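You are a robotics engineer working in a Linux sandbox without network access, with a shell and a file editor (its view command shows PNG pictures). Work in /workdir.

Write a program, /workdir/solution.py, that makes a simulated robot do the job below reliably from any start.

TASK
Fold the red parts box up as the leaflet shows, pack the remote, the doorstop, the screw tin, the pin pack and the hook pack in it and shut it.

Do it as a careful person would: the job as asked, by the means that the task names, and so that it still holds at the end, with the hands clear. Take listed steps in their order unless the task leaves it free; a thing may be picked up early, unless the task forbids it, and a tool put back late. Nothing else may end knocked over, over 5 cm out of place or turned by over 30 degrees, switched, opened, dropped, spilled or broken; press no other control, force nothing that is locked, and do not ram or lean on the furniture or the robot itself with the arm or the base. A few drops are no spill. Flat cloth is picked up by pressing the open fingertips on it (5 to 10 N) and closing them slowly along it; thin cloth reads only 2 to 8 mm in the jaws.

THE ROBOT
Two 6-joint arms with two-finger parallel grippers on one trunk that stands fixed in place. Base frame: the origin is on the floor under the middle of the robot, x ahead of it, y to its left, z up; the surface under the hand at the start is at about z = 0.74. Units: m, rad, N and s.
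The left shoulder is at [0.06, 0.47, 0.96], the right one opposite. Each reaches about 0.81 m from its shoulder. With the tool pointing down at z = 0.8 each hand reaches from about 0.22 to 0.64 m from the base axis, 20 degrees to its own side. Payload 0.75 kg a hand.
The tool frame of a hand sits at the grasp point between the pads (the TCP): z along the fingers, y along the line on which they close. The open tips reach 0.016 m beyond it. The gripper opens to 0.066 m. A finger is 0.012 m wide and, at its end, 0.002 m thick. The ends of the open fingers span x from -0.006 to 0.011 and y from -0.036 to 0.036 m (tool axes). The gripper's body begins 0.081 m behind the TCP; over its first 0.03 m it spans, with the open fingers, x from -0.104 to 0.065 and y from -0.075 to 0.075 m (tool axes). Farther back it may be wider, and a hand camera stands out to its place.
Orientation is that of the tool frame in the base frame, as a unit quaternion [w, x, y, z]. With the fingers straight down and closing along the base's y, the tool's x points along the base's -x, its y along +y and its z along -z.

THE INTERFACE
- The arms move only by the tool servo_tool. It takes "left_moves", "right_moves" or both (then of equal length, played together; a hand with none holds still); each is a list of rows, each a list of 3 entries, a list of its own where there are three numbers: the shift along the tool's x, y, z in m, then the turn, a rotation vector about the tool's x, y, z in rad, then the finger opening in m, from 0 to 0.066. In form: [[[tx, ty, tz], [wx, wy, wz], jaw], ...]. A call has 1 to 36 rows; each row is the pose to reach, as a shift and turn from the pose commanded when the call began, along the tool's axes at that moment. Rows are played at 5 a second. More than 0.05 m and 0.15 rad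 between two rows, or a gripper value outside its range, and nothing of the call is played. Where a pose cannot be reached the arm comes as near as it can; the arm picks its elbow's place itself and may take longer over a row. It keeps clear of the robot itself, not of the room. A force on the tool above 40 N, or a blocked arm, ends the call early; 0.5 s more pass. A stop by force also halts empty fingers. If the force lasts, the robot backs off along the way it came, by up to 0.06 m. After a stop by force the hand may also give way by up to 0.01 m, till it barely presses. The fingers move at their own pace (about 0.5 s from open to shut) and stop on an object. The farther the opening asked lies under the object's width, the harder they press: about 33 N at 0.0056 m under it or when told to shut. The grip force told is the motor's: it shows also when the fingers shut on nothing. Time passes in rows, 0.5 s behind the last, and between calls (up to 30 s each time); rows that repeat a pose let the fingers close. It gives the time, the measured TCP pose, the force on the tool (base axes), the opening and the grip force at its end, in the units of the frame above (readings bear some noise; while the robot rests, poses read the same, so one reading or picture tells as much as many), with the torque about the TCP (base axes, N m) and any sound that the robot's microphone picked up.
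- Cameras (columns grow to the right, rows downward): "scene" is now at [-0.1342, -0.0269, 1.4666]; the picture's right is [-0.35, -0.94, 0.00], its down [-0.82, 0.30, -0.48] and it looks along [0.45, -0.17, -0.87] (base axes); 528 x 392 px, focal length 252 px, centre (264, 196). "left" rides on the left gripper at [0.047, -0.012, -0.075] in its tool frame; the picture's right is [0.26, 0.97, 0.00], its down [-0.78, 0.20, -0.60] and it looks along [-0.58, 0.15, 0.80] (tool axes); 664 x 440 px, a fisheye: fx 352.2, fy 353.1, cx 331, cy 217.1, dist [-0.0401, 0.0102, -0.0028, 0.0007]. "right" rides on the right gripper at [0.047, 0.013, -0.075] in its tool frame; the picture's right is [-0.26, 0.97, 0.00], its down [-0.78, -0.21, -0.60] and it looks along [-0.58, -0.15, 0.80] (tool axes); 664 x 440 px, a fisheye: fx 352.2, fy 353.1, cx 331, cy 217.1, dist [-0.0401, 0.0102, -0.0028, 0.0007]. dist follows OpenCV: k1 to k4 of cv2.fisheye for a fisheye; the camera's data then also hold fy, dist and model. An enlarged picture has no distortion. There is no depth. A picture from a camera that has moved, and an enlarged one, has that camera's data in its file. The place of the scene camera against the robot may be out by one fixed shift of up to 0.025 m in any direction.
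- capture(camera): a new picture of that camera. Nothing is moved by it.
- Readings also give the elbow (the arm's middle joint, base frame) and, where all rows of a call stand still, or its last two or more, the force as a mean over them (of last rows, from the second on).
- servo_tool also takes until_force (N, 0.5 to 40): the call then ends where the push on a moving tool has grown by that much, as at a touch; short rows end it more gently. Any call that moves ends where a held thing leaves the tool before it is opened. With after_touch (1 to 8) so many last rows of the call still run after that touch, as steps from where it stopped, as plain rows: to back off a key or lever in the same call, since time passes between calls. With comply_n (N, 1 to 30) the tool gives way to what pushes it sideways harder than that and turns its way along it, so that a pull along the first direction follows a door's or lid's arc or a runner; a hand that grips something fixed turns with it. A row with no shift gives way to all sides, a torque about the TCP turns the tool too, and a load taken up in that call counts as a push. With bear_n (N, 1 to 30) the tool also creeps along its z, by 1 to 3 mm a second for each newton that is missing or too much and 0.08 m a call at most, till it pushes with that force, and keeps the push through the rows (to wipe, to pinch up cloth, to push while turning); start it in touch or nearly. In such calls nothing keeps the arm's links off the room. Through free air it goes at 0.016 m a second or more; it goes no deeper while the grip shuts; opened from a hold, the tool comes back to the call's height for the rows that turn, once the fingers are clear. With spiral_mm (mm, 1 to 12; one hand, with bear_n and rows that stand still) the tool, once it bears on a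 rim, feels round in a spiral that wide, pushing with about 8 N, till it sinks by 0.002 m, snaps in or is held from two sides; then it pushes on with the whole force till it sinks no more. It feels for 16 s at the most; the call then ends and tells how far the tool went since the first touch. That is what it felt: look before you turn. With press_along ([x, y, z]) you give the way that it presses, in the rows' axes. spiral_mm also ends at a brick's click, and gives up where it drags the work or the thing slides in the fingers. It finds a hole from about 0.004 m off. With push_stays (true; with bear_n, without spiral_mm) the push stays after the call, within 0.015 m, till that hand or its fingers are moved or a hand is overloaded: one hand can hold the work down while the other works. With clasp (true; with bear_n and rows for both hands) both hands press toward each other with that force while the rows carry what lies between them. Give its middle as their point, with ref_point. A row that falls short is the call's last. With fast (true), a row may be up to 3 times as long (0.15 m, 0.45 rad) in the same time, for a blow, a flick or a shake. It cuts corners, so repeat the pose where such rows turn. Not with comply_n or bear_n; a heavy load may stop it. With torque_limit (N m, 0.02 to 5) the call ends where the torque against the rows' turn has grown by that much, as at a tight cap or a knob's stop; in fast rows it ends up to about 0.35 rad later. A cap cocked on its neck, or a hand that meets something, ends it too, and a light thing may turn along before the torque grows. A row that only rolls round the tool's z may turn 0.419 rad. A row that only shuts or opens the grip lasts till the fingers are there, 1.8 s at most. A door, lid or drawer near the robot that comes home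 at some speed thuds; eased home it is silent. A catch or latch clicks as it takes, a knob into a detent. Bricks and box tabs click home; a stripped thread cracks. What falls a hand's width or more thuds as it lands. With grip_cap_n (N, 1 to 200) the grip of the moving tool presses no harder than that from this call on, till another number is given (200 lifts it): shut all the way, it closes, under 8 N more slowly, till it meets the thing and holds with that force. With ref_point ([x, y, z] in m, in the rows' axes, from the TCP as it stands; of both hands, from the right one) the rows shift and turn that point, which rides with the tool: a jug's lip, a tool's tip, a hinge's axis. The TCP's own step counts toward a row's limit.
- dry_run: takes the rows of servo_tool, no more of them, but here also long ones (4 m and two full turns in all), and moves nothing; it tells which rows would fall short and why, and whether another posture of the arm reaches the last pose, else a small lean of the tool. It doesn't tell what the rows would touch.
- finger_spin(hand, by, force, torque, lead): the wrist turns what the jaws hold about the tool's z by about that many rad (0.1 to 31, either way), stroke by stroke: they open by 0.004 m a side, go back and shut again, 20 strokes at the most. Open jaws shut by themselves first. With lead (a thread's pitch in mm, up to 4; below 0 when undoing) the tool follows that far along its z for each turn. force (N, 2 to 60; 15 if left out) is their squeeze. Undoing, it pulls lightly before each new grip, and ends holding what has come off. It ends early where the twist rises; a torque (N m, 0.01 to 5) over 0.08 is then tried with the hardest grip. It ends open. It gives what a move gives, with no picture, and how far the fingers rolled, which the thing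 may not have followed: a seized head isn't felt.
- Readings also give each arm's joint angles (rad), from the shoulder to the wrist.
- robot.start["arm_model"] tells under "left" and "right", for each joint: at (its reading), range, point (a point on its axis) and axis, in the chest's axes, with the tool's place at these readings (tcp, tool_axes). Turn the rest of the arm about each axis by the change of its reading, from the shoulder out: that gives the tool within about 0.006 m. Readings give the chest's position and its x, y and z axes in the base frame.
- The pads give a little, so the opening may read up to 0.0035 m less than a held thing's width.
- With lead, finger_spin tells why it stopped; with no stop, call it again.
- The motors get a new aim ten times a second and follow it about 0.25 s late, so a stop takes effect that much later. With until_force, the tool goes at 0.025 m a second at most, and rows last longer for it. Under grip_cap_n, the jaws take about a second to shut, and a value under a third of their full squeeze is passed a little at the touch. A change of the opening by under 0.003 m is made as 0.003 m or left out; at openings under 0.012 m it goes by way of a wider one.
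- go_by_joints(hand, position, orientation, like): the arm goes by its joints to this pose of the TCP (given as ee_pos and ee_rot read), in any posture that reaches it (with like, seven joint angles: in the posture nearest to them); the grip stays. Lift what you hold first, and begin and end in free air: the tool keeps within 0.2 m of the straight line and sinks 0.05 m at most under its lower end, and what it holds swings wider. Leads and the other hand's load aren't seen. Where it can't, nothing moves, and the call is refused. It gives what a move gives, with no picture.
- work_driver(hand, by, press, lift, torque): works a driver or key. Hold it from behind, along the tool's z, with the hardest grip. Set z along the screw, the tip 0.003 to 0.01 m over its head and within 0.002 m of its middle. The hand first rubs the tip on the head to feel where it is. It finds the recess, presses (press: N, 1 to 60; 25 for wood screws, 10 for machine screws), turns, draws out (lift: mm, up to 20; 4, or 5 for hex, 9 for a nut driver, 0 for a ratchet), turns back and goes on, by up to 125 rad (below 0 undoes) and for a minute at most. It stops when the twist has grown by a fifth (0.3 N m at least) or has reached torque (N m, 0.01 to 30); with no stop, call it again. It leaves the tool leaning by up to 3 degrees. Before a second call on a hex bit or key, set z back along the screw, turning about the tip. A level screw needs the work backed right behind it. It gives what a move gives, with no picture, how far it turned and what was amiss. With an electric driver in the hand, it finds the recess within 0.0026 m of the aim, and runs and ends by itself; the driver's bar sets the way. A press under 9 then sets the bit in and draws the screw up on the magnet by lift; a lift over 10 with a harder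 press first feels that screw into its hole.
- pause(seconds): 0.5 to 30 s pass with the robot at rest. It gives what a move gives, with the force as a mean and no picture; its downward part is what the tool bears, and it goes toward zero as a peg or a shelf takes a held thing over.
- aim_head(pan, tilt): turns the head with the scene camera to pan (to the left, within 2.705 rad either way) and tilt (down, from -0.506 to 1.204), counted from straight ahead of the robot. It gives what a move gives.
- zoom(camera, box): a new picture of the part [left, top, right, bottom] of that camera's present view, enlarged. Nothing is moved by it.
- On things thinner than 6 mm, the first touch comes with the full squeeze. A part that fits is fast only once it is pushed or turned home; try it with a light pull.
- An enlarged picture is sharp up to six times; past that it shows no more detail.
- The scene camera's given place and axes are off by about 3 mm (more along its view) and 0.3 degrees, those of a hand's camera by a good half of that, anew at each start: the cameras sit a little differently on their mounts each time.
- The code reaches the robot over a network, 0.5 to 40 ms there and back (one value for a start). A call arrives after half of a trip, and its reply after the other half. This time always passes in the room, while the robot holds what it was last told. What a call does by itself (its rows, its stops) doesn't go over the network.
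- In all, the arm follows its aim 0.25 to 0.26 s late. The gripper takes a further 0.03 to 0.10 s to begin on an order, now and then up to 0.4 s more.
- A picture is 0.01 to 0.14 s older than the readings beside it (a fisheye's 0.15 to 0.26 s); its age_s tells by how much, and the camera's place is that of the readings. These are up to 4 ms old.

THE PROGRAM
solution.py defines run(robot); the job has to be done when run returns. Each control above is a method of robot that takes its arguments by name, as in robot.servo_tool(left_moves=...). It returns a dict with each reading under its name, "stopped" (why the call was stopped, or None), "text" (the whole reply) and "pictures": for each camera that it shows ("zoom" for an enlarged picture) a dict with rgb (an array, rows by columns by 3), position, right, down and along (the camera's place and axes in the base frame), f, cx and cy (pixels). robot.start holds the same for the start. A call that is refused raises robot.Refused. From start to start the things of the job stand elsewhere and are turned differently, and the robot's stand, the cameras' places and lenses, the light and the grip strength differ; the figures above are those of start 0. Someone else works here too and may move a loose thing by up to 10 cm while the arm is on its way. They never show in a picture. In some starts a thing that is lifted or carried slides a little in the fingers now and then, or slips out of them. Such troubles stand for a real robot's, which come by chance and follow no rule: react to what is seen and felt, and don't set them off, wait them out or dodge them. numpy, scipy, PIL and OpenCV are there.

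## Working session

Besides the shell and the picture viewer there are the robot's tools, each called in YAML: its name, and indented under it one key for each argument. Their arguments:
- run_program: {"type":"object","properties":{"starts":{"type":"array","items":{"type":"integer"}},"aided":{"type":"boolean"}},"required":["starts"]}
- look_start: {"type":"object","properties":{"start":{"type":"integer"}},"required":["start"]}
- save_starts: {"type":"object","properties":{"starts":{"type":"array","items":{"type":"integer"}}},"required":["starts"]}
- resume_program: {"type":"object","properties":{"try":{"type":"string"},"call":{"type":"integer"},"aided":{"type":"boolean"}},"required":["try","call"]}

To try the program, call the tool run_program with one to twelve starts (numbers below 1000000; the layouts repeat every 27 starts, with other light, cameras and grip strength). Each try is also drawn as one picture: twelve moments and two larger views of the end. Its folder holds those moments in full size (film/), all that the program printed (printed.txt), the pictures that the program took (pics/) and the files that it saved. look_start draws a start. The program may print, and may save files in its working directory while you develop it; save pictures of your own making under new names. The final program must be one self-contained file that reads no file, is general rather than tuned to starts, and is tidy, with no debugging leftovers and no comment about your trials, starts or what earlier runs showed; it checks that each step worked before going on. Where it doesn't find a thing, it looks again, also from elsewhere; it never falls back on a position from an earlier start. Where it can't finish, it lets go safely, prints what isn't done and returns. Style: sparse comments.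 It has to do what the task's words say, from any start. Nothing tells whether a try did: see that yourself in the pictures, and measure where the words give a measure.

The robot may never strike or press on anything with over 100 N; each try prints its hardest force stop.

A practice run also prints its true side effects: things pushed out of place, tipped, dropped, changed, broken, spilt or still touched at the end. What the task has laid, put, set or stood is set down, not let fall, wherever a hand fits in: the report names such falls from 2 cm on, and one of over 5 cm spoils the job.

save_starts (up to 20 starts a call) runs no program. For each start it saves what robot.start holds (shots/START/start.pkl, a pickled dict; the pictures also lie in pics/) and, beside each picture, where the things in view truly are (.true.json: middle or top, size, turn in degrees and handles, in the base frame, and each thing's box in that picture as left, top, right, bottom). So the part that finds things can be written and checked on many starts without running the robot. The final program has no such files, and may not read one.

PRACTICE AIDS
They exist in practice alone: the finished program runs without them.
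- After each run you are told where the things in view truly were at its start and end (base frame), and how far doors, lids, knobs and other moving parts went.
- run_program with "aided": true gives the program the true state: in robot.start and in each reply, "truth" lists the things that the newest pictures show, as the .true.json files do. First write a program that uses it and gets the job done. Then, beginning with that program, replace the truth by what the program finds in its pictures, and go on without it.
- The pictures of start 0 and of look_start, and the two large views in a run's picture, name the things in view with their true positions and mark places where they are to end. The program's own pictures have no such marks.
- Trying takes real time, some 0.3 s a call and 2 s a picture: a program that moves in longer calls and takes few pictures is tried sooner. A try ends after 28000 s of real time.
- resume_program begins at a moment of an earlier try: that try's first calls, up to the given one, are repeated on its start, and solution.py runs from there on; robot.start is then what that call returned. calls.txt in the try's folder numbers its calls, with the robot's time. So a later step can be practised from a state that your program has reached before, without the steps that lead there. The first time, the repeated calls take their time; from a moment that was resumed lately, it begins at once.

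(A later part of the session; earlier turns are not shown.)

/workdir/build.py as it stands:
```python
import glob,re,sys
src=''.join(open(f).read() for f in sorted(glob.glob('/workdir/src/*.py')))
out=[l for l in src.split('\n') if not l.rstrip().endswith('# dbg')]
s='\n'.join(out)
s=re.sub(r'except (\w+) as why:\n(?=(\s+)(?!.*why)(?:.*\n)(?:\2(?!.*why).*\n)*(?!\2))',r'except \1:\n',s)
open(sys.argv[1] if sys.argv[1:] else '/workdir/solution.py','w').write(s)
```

resume_program:
  try: "088_start19"
  call: 530
  aided: true

```text
start 19: the program ran to its end; ended at 1421 s after 333 calls; force stops 1, the hardest at 40 N; side effects: none; picture: runs/090_start19/film.png
truly, at the start (base frame, m): red parts box middle [0.441, -0.247, 0.741], turned 169.0 degrees; remote middle [0.45, 0.066, 0.749], turned -110.0 degrees; red parts box inside top [0.441, -0.248, 0.743], turned 169.0 degrees; doorstop middle [0.382, 0.22, 0.751], turned -3.0 degrees; screw tin middle [0.588, 0.097, 0.75], turned -43.0 degrees; pin pack middle [0.325, -0.024, 0.75], turned -90.0 degrees; hook pack middle [0.528, 0.203, 0.75], turned 85.0 degrees; red parts box right side middle [0.315, -0.221, 0.741], turned to 0.0 degrees (shut 90.0, open 0.0); red parts box right front ear middle [0.339, -0.106, 0.741], turned to -0.0 degrees (shut 90.0, open 0.0); red parts box front wall middle [0.464, -0.131, 0.741], turned to -0.0 degrees (shut 90.0, open 0.0); red parts box wall top middle [0.47, -0.101, 0.741], turned to -0.0 degrees (shut 90.0, open 0.0); red parts box right back ear middle [0.292, -0.336, 0.741], turned to 0.0 degrees (shut 90.0, open 0.0); red parts box inner wall middle [0.476, -0.073, 0.741], turned to -0.0 degrees (shut 90.0, open 0.0); top hub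 middle [0.38, 0.29, 0.756], turned 90.0 degrees; red parts box back wall middle [0.417, -0.362, 0.741], turned to -0.0 degrees (shut 90.0, open 0.0); red parts box left side middle [0.566, -0.272, 0.741], turned to 0.0 degrees (shut 90.0, open 0.0)
truly, at the end (base frame, m): red parts box middle [0.386, -0.172, 0.741], turned 179.0 degrees; red parts box inside top [0.386, -0.174, 0.743], turned 179.0 degrees; screw tin middle [0.39, -0.224, 0.753], turned -29.0 degrees; hook pack middle [0.331, -0.21, 0.753], turned -1.0 degrees; tension knob middle [0.38, 0.38, 0.752], turned 90.0 degrees; worn brake middle [0.38, 0.475, 0.756], turned 90.0 degrees; top hub middle [0.38, 0.29, 0.756], turned 90.0 degrees; film dispenser stand middle [0.505, 0.425, 0.817], turned -90.0 degrees; new brake middle [0.49, 0.29, 0.756], turned 90.0 degrees
truly, parts that move: red parts box right side turns from 90 (shut) to 0 (open) degrees: 0 at the start, 0 to 137.8 on the way, 88.6 at the end; red parts box right front ear turns from 90 (shut) to 0 (open) degrees: -0 at the start, -6.6 to 148.5 on the way, 89.6 at the end; red parts box front wall turns from 90 (shut) to 0 (open) degrees: -0 at the start, -1 to 91.9 on the way, 89.6 at the end; red parts box wall top turns from 90 (shut) to 0 (open) degrees: -0 at the start, -0.2 to 80.1 on the way, 79.5 at the end; red parts box right back ear turns from 90 (shut) to 0 (open) degrees: 0 at the start, -6.6 to 155.6 on the way, 91.7 at the end; red parts box inner wall turns from 90 (shut) to 0 (open) degrees: -0 at the start, -0 to 155 on the way, 99.6 at the end; red parts box back wall turns from 90 (shut) to 0 (open) degrees: -0 at the start, -0.9 to 90.5 on the way, 90.1 at the end; red parts box left side turns from 90 (shut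) to 0 (open) degrees: 0 at the start, 0 to 141.3 on the way, 89.3 at the end
hut 0 t=1345
pushed   t=1365 r tip [ 11.2  20.1 100. ] off [ 1.2 -0.3  0.6] rot [ 0.1 -0.1  0.1] F [-5.3 -4.3  3.2] w 0.0502 0.1
       [0.386, -0.174, 0.741] -1/0 fw=90 flap=65 lid=69 nw=93
   locate 0.66 [ 0.389 -0.164] -0.3 lid=69 near=88 nbe=90 far=88 fbe=89 | T [0.386, -0.174, 0.741] -1/0 fw=90 flap=65 lid=69 nw=93
   locate 0.74 [ 0.389 -0.168] -0.4 lid=69 near=85 nbe=90 far=88 fbe=89 | T [0.386, -0.174, 0.741] -1/0 fw=90 flap=65 lid=69 nw=93
CHECKPOINT held call 821
   tuck [68.  80.7  0.9] 2.9 [-0.5 -0.7 -0.5]       [0.386, -0.174, 0.741] -1/0 back=90 flap=76 lid=68
   tuck [68.  90.5  2.3] 0.3 [-2.1 -1.8 -1.1]       [0.385, -0.173, 0.741] -1/0 back=90 flap=91 lid=68
   tuck [ 68.  100.2   3. ] -2.0 [-3.9 -3.7  0.8]       [0.385, -0.172, 0.741] -1/0 back=90 flap=107 lid=68
   tuck [ 68. 110.   3.] -1.4 [-3.7 -3.1  0. ]       [0.385, -0.172, 0.741] -1/0 back=90 flap=117 lid=68
   tuck [ 68.  110.    2.2] -1.6 [-3.6 -3.2  0. ]       [0.385, -0.172, 0.741] -1/0 back=90 flap=117 lid=68
   tuck [ 72.  110.    1.5] -0.7 [-3.4 -2.4  0.5]       [0.385, -0.172, 0.741] -1/0 back=90 flap=115 lid=72
   tuck [ 76. 110.   1.] 0.3 [-3.3 -2.1 -0.6]       [0.385, -0.172, 0.741] -1/0 back=89 flap=112 lid=78
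   tuck [ 79.  110.    0.7] 1.3 [-3.1 -1.6 -1.9]       [0.386, -0.172, 0.741] -1/0 back=88 flap=109 lid=83
eased    t=1392 l tip [ 2.  72.1 68.6] off [-1.  -0.9 -3.3] rot [-0.   0.2 -0.1] F [-9.  10.5  1.2] w 0.0273 0.1
       [0.386, -0.172, 0.741] -1/0 back=90 flap=95 lid=83
on lid   t=1398 r tip [ 9.4 26.8 77. ] off [-0.6 -0.3  0.1] rot [-0.1  0.1 -0.1] F [-6.4 -5.7  2.6] w 0.0502 0.2
       [0.386, -0.172, 0.741] -1/0 fw=90 flap=94 lid=84
press    t=1401 r tip [10.4 27.4 72.2] off [ 0.4 -0.3 -1.4] rot [-0.2  0.  -0.3] F [-1.6 -1.7  4.8] w 0.0502 0.0
       [0.386, -0.172, 0.741] -1/0 fw=90 flap=93 lid=84 nw=93
press    t=1403 r tip [10.4 27.9 67.6] off [ 0.4 -0.5 -0.7] rot [-0.1 -0.1  0.1] F [-2.6 -2.1  5.9] w 0.0505 0.3
       [0.386, -0.172, 0.741] -1/0 fw=90 flap=92 lid=87 nw=93
press    t=1404 r tip [10.3 28.2 61.4] off [ 0.3 -0.8 -1.6] rot [-0.3 -0.1  0.1] F [-1.8 -2.   5.1] w 0.0505 0.1
       [0.386, -0.172, 0.741] -1/0 fw=90 flap=90 lid=90 nw=93
press    t=1405 r tip [ 9.9 29.  56.7] off [-0.1 -0.3 -0.9] rot [-0.1  0.   0.1] F [ 0.5 -0.9  5.4] w 0.0502 0.1
       [0.386, -0.172, 0.741] -1/0 fw=90 flap=88 lid=92
   locate 0.87 [ 0.389 -0.168] -0.4 back=88 lid=91 near=86 nbe=90 far=90 fbe=89 | T [0.386, -0.172, 0.741] -1/0 
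CHECKPOINT shut_box call 863
```

```bash
cd /workdir && grep -nE "PLAN|stopped|GIVEN|TRUE " runs/090_start19/printed.txt | cut -c1-160; python3 build.py && python3 dev/tools/lint.py | tail -1 && cp solution.py dev/final_v3.py && wc solution.py && grep -nE "dbg|truth|print\(|open\(|pickle" solution.py; cat ends.py
```

```text
18:PLAN screw tin left
24:   TRUE screw tin [0.409, -0.035, 0.751] -66.0 2
33:PLAN screw tin right
39:   TRUE screw tin [0.392, -0.229, 0.754] -28.0 1
48:PLAN pin pack right
54:   TRUE pin pack [0.336, -0.141, 0.753] -1.0 1
61:PLAN remote left
67:   TRUE remote [0.349, 0.002, 0.751] -122.0 1
74:PLAN remote right
80:   TRUE remote [0.445, -0.18, 0.753] -180.0 0
87:PLAN doorstop left
93:   TRUE doorstop [0.345, 0.006, 0.751] -24.0 0
100:PLAN doorstop right
106:   TRUE doorstop [0.391, -0.154, 0.754] -90.0 0
113:PLAN hook pack left
119:   TRUE hook pack [0.351, 0.003, 0.752] 57.0 1
126:PLAN hook pack right
132:   TRUE hook pack [0.338, -0.215, 0.754] 0.0 0
[]
 2025 12828 94654 solution.py
2024:        print(f'Given up: {why}. Not done: {", ".join(to_do)}.')
# per try: the packed box before shutting, and the last enlarged picture
import sys,glob,cv2,numpy as np
cols=[]
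for d in sorted(p for a in sys.argv[1:] for p in glob.glob(f'/workdir/runs/{a}*')):
    num=lambda f:int(f.split('/')[-1].split('_')[0])
    zs=sorted(glob.glob(d+'/pics/*_zoom.png'),key=num);hs=sorted(glob.glob(d+'/pics/*_right.png'),key=num)
    hs=[h for h in hs if num(h)<num(zs[-1])];after=[z for z in zs if num(z)>num(hs[-1])]
    ims=[cv2.resize(cv2.imread(f),(352,261),interpolation=cv2.INTER_AREA) for f in (after[0],zs[-1])]
    cv2.putText(ims[0],d.split('/')[-1],(4,18),0,.6,(0,255,255),2);cols.append(np.vstack(ims))
cv2.imwrite('/tmp/m.png',np.hstack(cols))
```

run_program:
  starts: [51,46,54,60]

```text
start 51: the program ran to its end; ended at 1362 s after 826 calls; force stops 1, the hardest at 42 N; side effects: none; picture: runs/091_start51/film.png
truly, at the start (base frame, m): red parts box middle [0.45, -0.306, 0.741], turned -172.0 degrees; remote middle [0.402, -0.046, 0.749], turned -82.0 degrees; red parts box inside top [0.451, -0.308, 0.743], turned -172.0 degrees; doorstop middle [0.301, 0.023, 0.751], turned 2.0 degrees; screw tin middle [0.396, 0.057, 0.75], turned -113.0 degrees; pin pack middle [0.599, 0.118, 0.75], turned -94.0 degrees; hook pack middle [0.578, -0.057, 0.75], turned 74.0 degrees; red parts box right front ear middle [0.308, -0.207, 0.741], turned to -0.0 degrees (shut 90.0, open 0.0); red parts box front wall middle [0.434, -0.189, 0.741], turned to -0.0 degrees (shut 90.0, open 0.0); red parts box wall top middle [0.43, -0.159, 0.741], turned to -0.0 degrees (shut 90.0, open 0.0); red parts box inner wall middle [0.426, -0.13, 0.741], turned to -0.0 degrees (shut 90.0, open 0.0); red parts box right side middle [0.323, -0.323, 0.741], turned to 0.0 degrees (shut 90.0, open 0.0); top hub middle [0.33, 0.19,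 0.756], turned 90.0 degrees; new brake middle [0.44, 0.19, 0.756], turned 90.0 degrees; red parts box left front ear middle [0.561, -0.172, 0.741], turned to -0.0 degrees (shut 90.0, open 0.0); narrow film roll middle [0.54, 0.19, 0.79], turned 90.0 degrees
truly, at the end (base frame, m): red parts box inside top [0.379, -0.179, 0.743], turned 180.0 degrees; pin pack middle [0.326, -0.145, 0.753], turned 179.0 degrees; worn brake middle [0.33, 0.375, 0.756], turned 90.0 degrees; tension knob middle [0.33, 0.28, 0.752], turned 90.0 degrees; top hub middle [0.33, 0.19, 0.756], turned 90.0 degrees; film dispenser stand middle [0.455, 0.325, 0.817], turned -90.0 degrees; scrap tray middle [0.48, 0.478, 0.754], turned -90.0 degrees
truly, parts that move: red parts box right front ear turns from 90 (shut) to 0 (open) degrees: -0 at the start, -20.1 to 149.5 on the way, 89.6 at the end; red parts box front wall turns from 90 (shut) to 0 (open) degrees: -0 at the start, -2.1 to 91.4 on the way, 89.5 at the end; red parts box wall top turns from 90 (shut) to 0 (open) degrees: -0 at the start, -0.2 to 80.4 on the way, 80.2 at the end; red parts box inner wall turns from 90 (shut) to 0 (open) degrees: -0 at the start, -0 to 153.8 on the way, 98.9 at the end; red parts box right side turns from 90 (shut) to 0 (open) degrees: 0 at the start, 0 to 143.5 on the way, 88.6 at the end; red parts box left front ear turns from 90 (shut) to 0 (open) degrees: -0 at the start, -10.9 to 149.4 on the way, 89.6 at the end; red parts box left side turns from 90 (shut) to 0 (open) degrees: 0 at the start, 0 to 139.9 on the way, 89.3 at the end; red parts box right back ear turns from 90 (shut) to 0 (open) degrees: 0 at the start, -20.1 to 155.1 on the way, 90 at the end

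start 46: the program ran to its end; ended at 1397 s after 833 calls; force stops 1, the hardest at 40 N; side effects: none; picture: runs/091_start46/film.png
truly, at the start (base frame, m): red parts box middle [0.441, -0.246, 0.741], turned 169.0 degrees; remote middle [0.45, 0.066, 0.749], turned -110.0 degrees; red parts box inside top [0.441, -0.248, 0.743], turned 169.0 degrees; doorstop middle [0.382, 0.22, 0.751], turned -3.0 degrees; screw tin middle [0.588, 0.098, 0.75], turned -43.0 degrees; pin pack middle [0.325, -0.024, 0.75], turned -90.0 degrees; hook pack middle [0.528, 0.203, 0.75], turned 85.0 degrees; top hub middle [0.38, 0.29, 0.756], turned 90.0 degrees; red parts box right side middle [0.315, -0.221, 0.741], turned to 0.0 degrees (shut 90.0, open 0.0); red parts box right front ear middle [0.339, -0.106, 0.741], turned to -0.0 degrees (shut 90.0, open 0.0); red parts box front wall middle [0.464, -0.13, 0.741], turned to -0.0 degrees (shut 90.0, open 0.0); red parts box right back ear middle [0.292, -0.336, 0.741], turned to 0.0 degrees (shut 90.0, open 0.0); red parts box wall top middle [0.47, -0.101, 0.741], turned to -0.0 degrees (shut 90.0, open 0.0); new brake middle [0.49, 0.29, 0.756], turned 90.0 degrees; red parts box back wall middle [0.418, -0.362, 0.741], turned to -0.0 degrees (shut 90.0, open 0.0); red parts box inner wall middle [0.476, -0.072, 0.741], turned to -0.0 degrees (shut 90.0, open 0.0)
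truly, at the end (base frame, m): red parts box inside top [0.384, -0.186, 0.743], turned -179.0 degrees; hook pack middle [0.331, -0.222, 0.753], turned 1.0 degrees; tension knob middle [0.38, 0.38, 0.752], turned 90.0 degrees; worn brake middle [0.38, 0.475, 0.756], turned 90.0 degrees; top hub middle [0.38, 0.29, 0.756], turned 90.0 degrees; film dispenser stand middle [0.505, 0.425, 0.817], turned -90.0 degrees; new brake middle [0.49, 0.29, 0.756], turned 90.0 degrees
truly, parts that move: red parts box right side turns from 90 (shut) to 0 (open) degrees: 0 at the start, 0 to 140.4 on the way, 88.6 at the end; red parts box right front ear turns from 90 (shut) to 0 (open) degrees: -0 at the start, -12.4 to 149.2 on the way, 89.6 at the end; red parts box front wall turns from 90 (shut) to 0 (open) degrees: -0 at the start, -1.1 to 90.6 on the way, 89.6 at the end; red parts box right back ear turns from 90 (shut) to 0 (open) degrees: 0 at the start, -12.3 to 156 on the way, 89.8 at the end; red parts box wall top turns from 90 (shut) to 0 (open) degrees: -0 at the start, -0.2 to 79.7 on the way, 78.1 at the end; red parts box back wall turns from 90 (shut) to 0 (open) degrees: -0 at the start, -1.4 to 90.5 on the way, 90.3 at the end; red parts box inner wall turns from 90 (shut) to 0 (open) degrees: -0 at the start, -0 to 155 on the way, 101 at the end; red parts box lid flap turns from 90 (shut) to 0 (open) degrees: 0 at the start, 0 to 114 on the way, 88.9 at the end

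start 54: the program ran to its end; ended at 1506 s after 944 calls; force stops 0; side effects: none; picture: runs/091_start54/film.png
truly, at the start (base frame, m): red parts box middle [0.371, -0.194, 0.741], turned 179.0 degrees; remote middle [0.322, 0.057, 0.749], turned 100.0 degrees; red parts box inside top [0.371, -0.196, 0.743], turned 179.0 degrees; doorstop middle [0.388, 0.147, 0.751], turned 12.0 degrees; screw tin middle [0.625, 0.1, 0.75], turned -81.0 degrees; pin pack middle [0.607, -0.073, 0.75], turned 15.0 degrees; hook pack middle [0.515, 0.073, 0.75], turned 151.0 degrees; caster block middle [0.48, 0.71, 0.757], turned -90.0 degrees; scrap tray middle [0.48, 0.528, 0.754], turned -90.0 degrees; red parts box right side middle [0.242, -0.193, 0.741], turned to 0.0 degrees (shut 90.0, open 0.0); red parts box front wall middle [0.372, -0.076, 0.741], turned to -0.0 degrees (shut 90.0, open 0.0); red parts box right front ear middle [0.244, -0.076, 0.741], turned to -0.0 degrees (shut 90.0, open 0.0); worn brake middle [0.33, 0.425, 0.756], turned 90.0 degrees; red parts box wall top middle [0.372, -0.046, 0.741], turned to -0.0 degrees (shut 90.0, open 0.0); red parts box inner wall middle [0.372, -0.017, 0.741], turned to -0.0 degrees (shut 90.0, open 0.0); red parts box back wall middle [0.37, -0.313, 0.741], turned to -0.0 degrees (shut 90.0, open 0.0)
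truly, at the end (base frame, m): red parts box middle [0.391, -0.184, 0.741], turned 180.0 degrees; red parts box inside top [0.391, -0.186, 0.743], turned 180.0 degrees; pin pack middle [0.336, -0.146, 0.753], turned -1.0 degrees; worn brake middle [0.33, 0.425, 0.756], turned 90.0 degrees; tension knob middle [0.33, 0.33, 0.752], turned 90.0 degrees; top hub middle [0.33, 0.24, 0.756], turned 90.0 degrees; film dispenser stand middle [0.455, 0.375, 0.817], turned -90.0 degrees; new brake middle [0.44, 0.24, 0.756], turned 90.0 degrees; scrap tray middle [0.48, 0.528, 0.754], turned -90.0 degrees
truly, parts that move: red parts box right side turns from 90 (shut) to 0 (open) degrees: 0 at the start, 0 to 143 on the way, 88.6 at the end; red parts box front wall turns from 90 (shut) to 0 (open) degrees: -0 at the start, -1.9 to 91.7 on the way, 89.6 at the end; red parts box right front ear turns from 90 (shut) to 0 (open) degrees: -0 at the start, -18.6 to 149.8 on the way, 89.6 at the end; red parts box wall top turns from 90 (shut) to 0 (open) degrees: -0 at the start, -0.2 to 80.4 on the way, 80 at the end; red parts box inner wall turns from 90 (shut) to 0 (open) degrees: -0 at the start, -0 to 154.8 on the way, 99.1 at the end; red parts box back wall turns from 90 (shut) to 0 (open) degrees: -0 at the start, -1 to 90.4 on the way, 89.6 at the end; red parts box right back ear turns from 90 (shut) to 0 (open) degrees: 0 at the start, -18.6 to 155.3 on the way, 90.7 at the end; red parts box lid flap turns from 90 (shut) to 0 (open) degrees: 0 at the start, 0 to 116 on the way, 86.6 at the end

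start 60: the program ran to its end; ended at 1402 s after 832 calls; force stops 0; side effects: none; picture: runs/091_start60/film.png
truly, at the start (base frame, m): red parts box middle [0.394, -0.233, 0.741], turned 178.0 degrees; remote middle [0.376, 0.029, 0.749], turned -72.0 degrees; red parts box inside top [0.394, -0.235, 0.743], turned 178.0 degrees; doorstop middle [0.314, 0.13, 0.751], turned -163.0 degrees; screw tin middle [0.523, -0.004, 0.75], turned -79.0 degrees; pin pack middle [0.577, 0.129, 0.75], turned -131.0 degrees; hook pack middle [0.461, 0.136, 0.75], turned 111.0 degrees; top hub middle [0.33, 0.24, 0.756], turned 90.0 degrees; red parts box right front ear middle [0.269, -0.112, 0.741], turned to -0.0 degrees (shut 90.0, open 0.0); red parts box front wall middle [0.397, -0.115, 0.741], turned to -0.0 degrees (shut 90.0, open 0.0); red parts box wall top middle [0.398, -0.085, 0.741], turned to -0.0 degrees (shut 90.0, open 0.0); red parts box inner wall middle [0.399, -0.056, 0.741], turned to -0.0 degrees (shut 90.0, open 0.0); red parts box right side middle [0.266, -0.23, 0.741], turned to 0.0 degrees (shut 90.0, open 0.0); new brake middle [0.44, 0.24, 0.756], turned 90.0 degrees; tension knob middle [0.33, 0.33, 0.752], turned 90.0 degrees; narrow film roll middle [0.54, 0.24, 0.79], turned 90.0 degrees
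truly, at the end (base frame, m): red parts box middle [0.378, -0.171, 0.741], turned -179.0 degrees; red parts box inside top [0.378, -0.173, 0.743], turned -179.0 degrees; hook pack middle [0.324, -0.212, 0.753], turned 1.0 degrees; worn brake middle [0.33, 0.425, 0.756], turned 90.0 degrees; tension knob middle [0.33, 0.33, 0.752], turned 90.0 degrees; top hub middle [0.33, 0.24, 0.756], turned 90.0 degrees; film dispenser stand middle [0.455, 0.375, 0.817], turned -90.0 degrees; scrap tray middle [0.48, 0.528, 0.754], turned -90.0 degrees; new brake middle [0.44, 0.24, 0.756], turned 90.0 degrees
truly, parts that move: red parts box right front ear turns from 90 (shut) to 0 (open) degrees: -0 at the start, -4.5 to 148.4 on the way, 89.6 at the end; red parts box front wall turns from 90 (shut) to 0 (open) degrees: -0 at the start, -3.1 to 93.8 on the way, 89.6 at the end; red parts box wall top turns from 90 (shut) to 0 (open) degrees: -0 at the start, -0.2 to 80.2 on the way, 79.1 at the end; red parts box inner wall turns from 90 (shut) to 0 (open) degrees: -0 at the start, -0 to 154.9 on the way, 100 at the end; red parts box right side turns from 90 (shut) to 0 (open) degrees: 0 at the start, 0 to 136.8 on the way, 88.5 at the end; red parts box left front ear turns from 90 (shut) to 0 (open) degrees: -0 at the start, -14.4 to 149.3 on the way, 89.6 at the end; red parts box left side turns from 90 (shut) to 0 (open) degrees: 0 at the start, 0 to 141.6 on the way, 89.4 at the end; red parts box lid flap turns from 90 (shut) to 0 (open) degrees: 0 at the start, 0 to 120.2 on the way, 86.4 at the end
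```

```bash
cd /workdir; for d in runs/091_*; do echo $d: "$(cat $d/printed.txt)"; done; python3 ends.py 091; cmp solution.py dev/final_v3.py && echo same
```

```text
runs/091_start46: 
runs/091_start51: 
runs/091_start54: 
runs/091_start60: 
same
```

View /tmp/m.png

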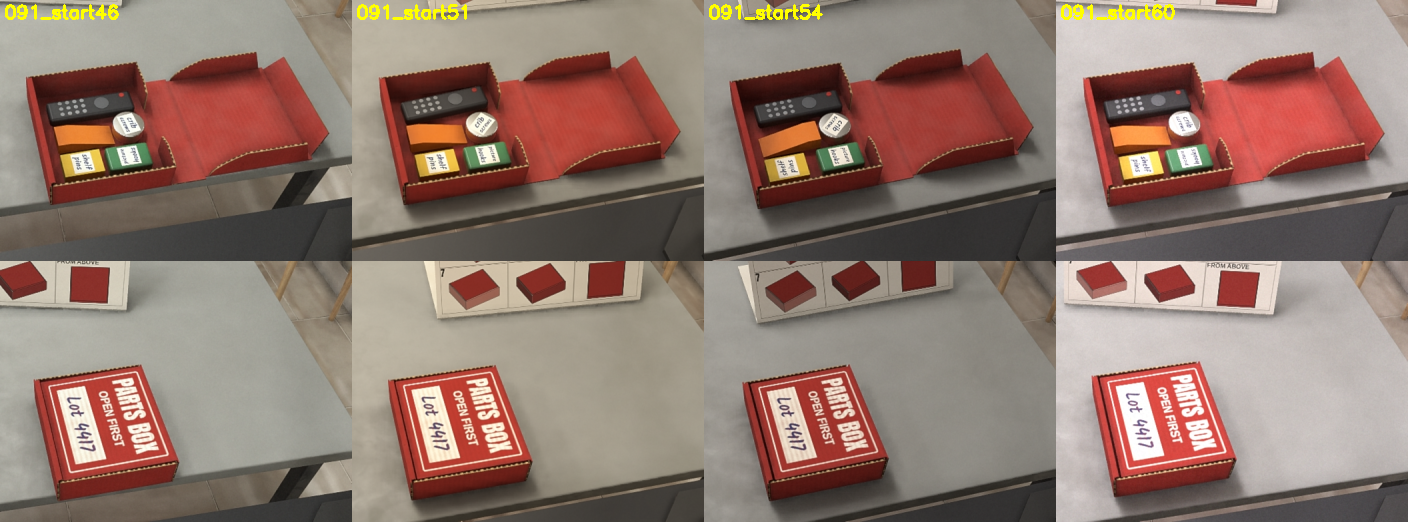

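run_program:
  starts: [84,29,34,53]

```text
start 84: the program ran to its end; ended at 1350 s after 815 calls; force stops 2, the hardest at 40 N; side effects: none; picture: runs/092_start84/film.png
truly, at the start (base frame, m): red parts box middle [0.464, -0.28, 0.741], turned -157.0 degrees; remote middle [0.345, 0.003, 0.749], turned -79.0 degrees; red parts box inside top [0.465, -0.281, 0.743], turned -157.0 degrees; doorstop middle [0.602, 0.108, 0.751], turned 44.0 degrees; screw tin middle [0.411, 0.081, 0.75], turned 95.0 degrees; pin pack middle [0.307, 0.135, 0.75], turned 117.0 degrees; hook pack middle [0.572, -0.055, 0.75], turned -132.0 degrees; top hub middle [0.33, 0.24, 0.756], turned 90.0 degrees; new brake middle [0.44, 0.24, 0.756], turned 90.0 degrees; narrow film roll middle [0.54, 0.24, 0.79], turned 90.0 degrees; red parts box front wall middle [0.418, -0.171, 0.741], turned to -0.0 degrees (shut 90.0, open 0.0); red parts box wall top middle [0.407, -0.143, 0.741], turned to -0.0 degrees (shut 90.0, open 0.0); red parts box inner wall middle [0.396, -0.116, 0.741], turned to -0.0 degrees (shut 90.0, open 0.0); red parts box right front ear middle [0.301, -0.221, 0.741], turned to -0.0 degrees (shut 90.0, open 0.0); tension knob middle [0.33, 0.33, 0.752], turned 90.0 degrees; red parts box right side middle [0.346, -0.329, 0.741], turned to 0.0 degrees (shut 90.0, open 0.0)
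truly, at the end (base frame, m): red parts box inside top [0.387, -0.175, 0.743], turned -179.0 degrees; pin pack middle [0.335, -0.143, 0.753], turned -179.0 degrees; worn brake middle [0.33, 0.425, 0.756], turned 90.0 degrees; tension knob middle [0.33, 0.33, 0.752], turned 90.0 degrees; top hub middle [0.33, 0.24, 0.756], turned 90.0 degrees; film dispenser stand middle [0.455, 0.375, 0.817], turned -90.0 degrees; scrap tray middle [0.48, 0.528, 0.754], turned -90.0 degrees; new brake middle [0.44, 0.24, 0.756], turned 90.0 degrees
truly, parts that move: red parts box front wall turns from 90 (shut) to 0 (open) degrees: -0 at the start, -1.9 to 93 on the way, 89.6 at the end; red parts box wall top turns from 90 (shut) to 0 (open) degrees: -0 at the start, -0.2 to 80.2 on the way, 78.6 at the end; red parts box inner wall turns from 90 (shut) to 0 (open) degrees: -0 at the start, -0 to 155.1 on the way, 100.5 at the end; red parts box right front ear turns from 90 (shut) to 0 (open) degrees: -0 at the start, -8.2 to 149.6 on the way, 89.6 at the end; red parts box right side turns from 90 (shut) to 0 (open) degrees: 0 at the start, 0 to 138.6 on the way, 88.6 at the end; red parts box left front ear turns from 90 (shut) to 0 (open) degrees: -0 at the start, -8 to 149.4 on the way, 89.6 at the end; red parts box left side turns from 90 (shut) to 0 (open) degrees: 0 at the start, 0 to 138.5 on the way, 89.4 at the end; red parts box back wall turns from 90 (shut) to 0 (open) degrees: -0 at the start, -1.6 to 90.4 on the way, 90.4 at the end

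start 29: the program ran to its end; ended at 1341 s after 820 calls; force stops 0; side effects: none; picture: runs/092_start29/film.png
truly, at the start (base frame, m): red parts box middle [0.479, -0.278, 0.741], turned -159.0 degrees; remote middle [0.372, 0.155, 0.749], turned -91.0 degrees; red parts box inside top [0.48, -0.28, 0.743], turned -159.0 degrees; doorstop middle [0.327, 0.054, 0.751], turned 68.0 degrees; screw tin middle [0.451, 0.076, 0.75], turned -73.0 degrees; pin pack middle [0.559, 0.039, 0.75], turned 17.0 degrees; hook pack middle [0.541, 0.14, 0.75], turned -101.0 degrees; top hub middle [0.33, 0.24, 0.756], turned 90.0 degrees; new brake middle [0.44, 0.24, 0.756], turned 90.0 degrees; red parts box right front ear middle [0.318, -0.214, 0.741], turned to -0.0 degrees (shut 90.0, open 0.0); red parts box right side middle [0.359, -0.324, 0.741], turned to 0.0 degrees (shut 90.0, open 0.0); red parts box front wall middle [0.438, -0.168, 0.741], turned to -0.0 degrees (shut 90.0, open 0.0); red parts box wall top middle [0.427, -0.14, 0.741], turned to -0.0 degrees (shut 90.0, open 0.0); narrow film roll middle [0.54, 0.24, 0.79], turned 90.0 degrees; tension knob middle [0.33, 0.33, 0.752], turned 90.0 degrees; red parts box inner wall middle [0.417, -0.112, 0.741], turned to -0.0 degrees (shut 90.0, open 0.0)
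truly, at the end (base frame, m): remote middle [0.452, -0.178, 0.752], turned 2.0 degrees; red parts box inside top [0.393, -0.18, 0.743], turned 180.0 degrees; hook pack middle [0.34, -0.22, 0.753], turned 180.0 degrees; worn brake middle [0.33, 0.425, 0.756], turned 90.0 degrees; tension knob middle [0.33, 0.33, 0.752], turned 90.0 degrees; top hub middle [0.33, 0.24, 0.756], turned 90.0 degrees; film dispenser stand middle [0.455, 0.375, 0.817], turned -90.0 degrees; new brake middle [0.44, 0.24, 0.756], turned 90.0 degrees; scrap tray middle [0.48, 0.528, 0.754], turned -90.0 degrees
truly, parts that move: red parts box right front ear turns from 90 (shut) to 0 (open) degrees: -0 at the start, -14.7 to 149.9 on the way, 89.6 at the end; red parts box right side turns from 90 (shut) to 0 (open) degrees: 0 at the start, 0 to 141.7 on the way, 88.7 at the end; red parts box front wall turns from 90 (shut) to 0 (open) degrees: -0 at the start, -3.5 to 92.5 on the way, 89.5 at the end; red parts box wall top turns from 90 (shut) to 0 (open) degrees: -0 at the start, -0.1 to 81.9 on the way, 80.5 at the end; red parts box inner wall turns from 90 (shut) to 0 (open) degrees: -0 at the start, -0 to 155.2 on the way, 98.6 at the end; red parts box right back ear turns from 90 (shut) to 0 (open) degrees: 0 at the start, -14.7 to 156.2 on the way, 90.1 at the end; red parts box left front ear turns from 90 (shut) to 0 (open) degrees: -0 at the start, -8.7 to 150.1 on the way, 89.6 at the end; red parts box right lid wing turns from 90 (shut) to 0 (open) degrees: 0 at the start, 0 to 157.2 on the way, 90.4 at the end

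start 34: the program ran to its end; ended at 1368 s after 835 calls; force stops 0; side effects: none; picture: runs/092_start34/film.png
truly, at the start (base frame, m): red parts box middle [0.432, -0.194, 0.741], turned 151.0 degrees; remote middle [0.595, 0.13, 0.749], turned -15.0 degrees; red parts box inside top [0.432, -0.195, 0.743], turned 151.0 degrees; doorstop middle [0.311, 0.135, 0.751], turned 155.0 degrees; screw tin middle [0.62, 0.256, 0.75], turned 70.0 degrees; pin pack middle [0.4, 0.256, 0.75], turned -98.0 degrees; hook pack middle [0.494, 0.098, 0.75], turned -113.0 degrees; narrow film roll middle [0.54, 0.34, 0.79], turned 90.0 degrees; new brake middle [0.44, 0.34, 0.756], turned 90.0 degrees; top hub middle [0.33, 0.34, 0.756], turned 90.0 degrees; red parts box right side middle [0.32, -0.132, 0.741], turned to 0.0 degrees (shut 90.0, open 0.0); tension knob middle [0.33, 0.43, 0.752], turned 90.0 degrees; film dispenser stand middle [0.455, 0.475, 0.817], turned -90.0 degrees; red parts box right front ear middle [0.377, -0.029, 0.741], turned to -0.0 degrees (shut 90.0, open 0.0); red parts box right back ear middle [0.264, -0.235, 0.741], turned to 0.0 degrees (shut 90.0, open 0.0); red parts box front wall middle [0.49, -0.09, 0.741], turned to -0.0 degrees (shut 90.0, open 0.0)
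truly, at the end (base frame, m): red parts box middle [0.384, -0.172, 0.741], turned -180.0 degrees; red parts box inside top [0.384, -0.174, 0.743], turned -180.0 degrees; screw tin middle [0.388, -0.226, 0.753], turned -53.0 degrees; hook pack middle [0.328, -0.214, 0.753], turned -180.0 degrees; tension knob middle [0.33, 0.43, 0.752], turned 90.0 degrees; top hub middle [0.33, 0.34, 0.756], turned 90.0 degrees; worn brake middle [0.33, 0.525, 0.756], turned 90.0 degrees; new brake middle [0.44, 0.34, 0.756], turned 90.0 degrees; film dispenser stand middle [0.455, 0.475, 0.817], turned -90.0 degrees; narrow film roll middle [0.54, 0.34, 0.79], turned 90.0 degrees
truly, parts that move: red parts box right side turns from 90 (shut) to 0 (open) degrees: 0 at the start, 0 to 136.7 on the way, 88.6 at the end; red parts box right front ear turns from 90 (shut) to 0 (open) degrees: -0 at the start, -4.3 to 150.3 on the way, 89.6 at the end; red parts box right back ear turns from 90 (shut) to 0 (open) degrees: 0 at the start, -4.3 to 156.4 on the way, 90.2 at the end; red parts box front wall turns from 90 (shut) to 0 (open) degrees: -0 at the start, -2.2 to 90.5 on the way, 89.6 at the end; red parts box back wall turns from 90 (shut) to 0 (open) degrees: -0 at the start, -0.9 to 90.5 on the way, 89.5 at the end; red parts box wall top turns from 90 (shut) to 0 (open) degrees: -0 at the start, -0.1 to 81.2 on the way, 79.4 at the end; red parts box inner wall turns from 90 (shut) to 0 (open) degrees: -0 at the start, -0 to 155.1 on the way, 99.7 at the end; red parts box lid flap turns from 90 (shut) to 0 (open) degrees: 0 at the start, 0 to 112.9 on the way, 87.3 at the end

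start 53: the program ran to its end; ended at 1511 s after 961 calls; force stops 2, the hardest at 40 N; side effects: none; picture: runs/092_start53/film.png
truly, at the start (base frame, m): red parts box middle [0.448, -0.384, 0.741], turned -163.0 degrees; remote middle [0.321, -0.097, 0.749], turned -111.0 degrees; red parts box inside top [0.448, -0.386, 0.743], turned -163.0 degrees; doorstop middle [0.29, 0.008, 0.751], turned -8.0 degrees; screw tin middle [0.558, 0.053, 0.75], turned 118.0 degrees; pin pack middle [0.577, -0.05, 0.75], turned -87.0 degrees; hook pack middle [0.404, 0.004, 0.75], turned 62.0 degrees; red parts box front wall middle [0.413, -0.271, 0.741], turned to -0.0 degrees (shut 90.0, open 0.0); red parts box wall top middle [0.404, -0.243, 0.741], turned to -0.0 degrees (shut 90.0, open 0.0); red parts box inner wall middle [0.395, -0.215, 0.741], turned to -0.0 degrees (shut 90.0, open 0.0); red parts box right front ear middle [0.291, -0.31, 0.741], turned to -0.0 degrees (shut 90.0, open 0.0); red parts box right side middle [0.325, -0.422, 0.741], turned to 0.0 degrees (shut 90.0, open 0.0); red parts box left front ear middle [0.536, -0.234, 0.741], turned to -0.0 degrees (shut 90.0, open 0.0); red parts box left side middle [0.57, -0.346, 0.741], turned to 0.0 degrees (shut 90.0, open 0.0); red parts box back wall middle [0.483, -0.497, 0.741], turned to -0.0 degrees (shut 90.0, open 0.0); top hub middle [0.33, 0.14, 0.756], turned 90.0 degrees
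truly, at the end (base frame, m): red parts box middle [0.391, -0.178, 0.741], turned 180.0 degrees; remote middle [0.45, -0.183, 0.752], turned -179.0 degrees; red parts box inside top [0.391, -0.18, 0.743], turned 180.0 degrees; doorstop middle [0.395, -0.156, 0.754], turned 89.0 degrees; screw tin middle [0.393, -0.233, 0.753], turned 20.0 degrees; pin pack middle [0.339, -0.143, 0.753], turned 0.0 degrees; hook pack middle [0.329, -0.22, 0.753], turned 176.0 degrees; worn brake middle [0.33, 0.325, 0.756], turned 90.0 degrees; tension knob middle [0.33, 0.23, 0.752], turned 90.0 degrees; scrap tray middle [0.48, 0.428, 0.754], turned -90.0 degrees; film dispenser stand middle [0.455, 0.275, 0.817], turned -90.0 degrees; top hub middle [0.33, 0.14, 0.756], turned 90.0 degrees
truly, parts that move: red parts box front wall turns from 90 (shut) to 0 (open) degrees: -0 at the start, -2.1 to 91.2 on the way, 89.6 at the end; red parts box wall top turns from 90 (shut) to 0 (open) degrees: -0 at the start, -0.2 to 79.9 on the way, 78.2 at the end; red parts box inner wall turns from 90 (shut) to 0 (open) degrees: -0 at the start, -0 to 155 on the way, 100.8 at the end; red parts box right front ear turns from 90 (shut) to 0 (open) degrees: -0 at the start, -19.6 to 150.4 on the way, 89.9 at the end; red parts box right side turns from 90 (shut) to 0 (open) degrees: 0 at the start, 0 to 143.4 on the way, 88.5 at the end; red parts box left front ear turns from 90 (shut) to 0 (open) degrees: -0 at the start, -9.2 to 150.3 on the way, 89.6 at the end; red parts box left side turns from 90 (shut) to 0 (open) degrees: 0 at the start, 0 to 139.1 on the way, 89.5 at the end; red parts box back wall turns from 90 (shut) to 0 (open) degrees: -0 at the start, -1 to 90.4 on the way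, 89.3 at the end
```

```bash
cd /workdir; for d in runs/092_*; do echo $d: "$(cat $d/printed.txt)"; done; python3 ends.py 092
```

```text
runs/092_start29: 
runs/092_start34: 
runs/092_start53: 
runs/092_start84: 
```

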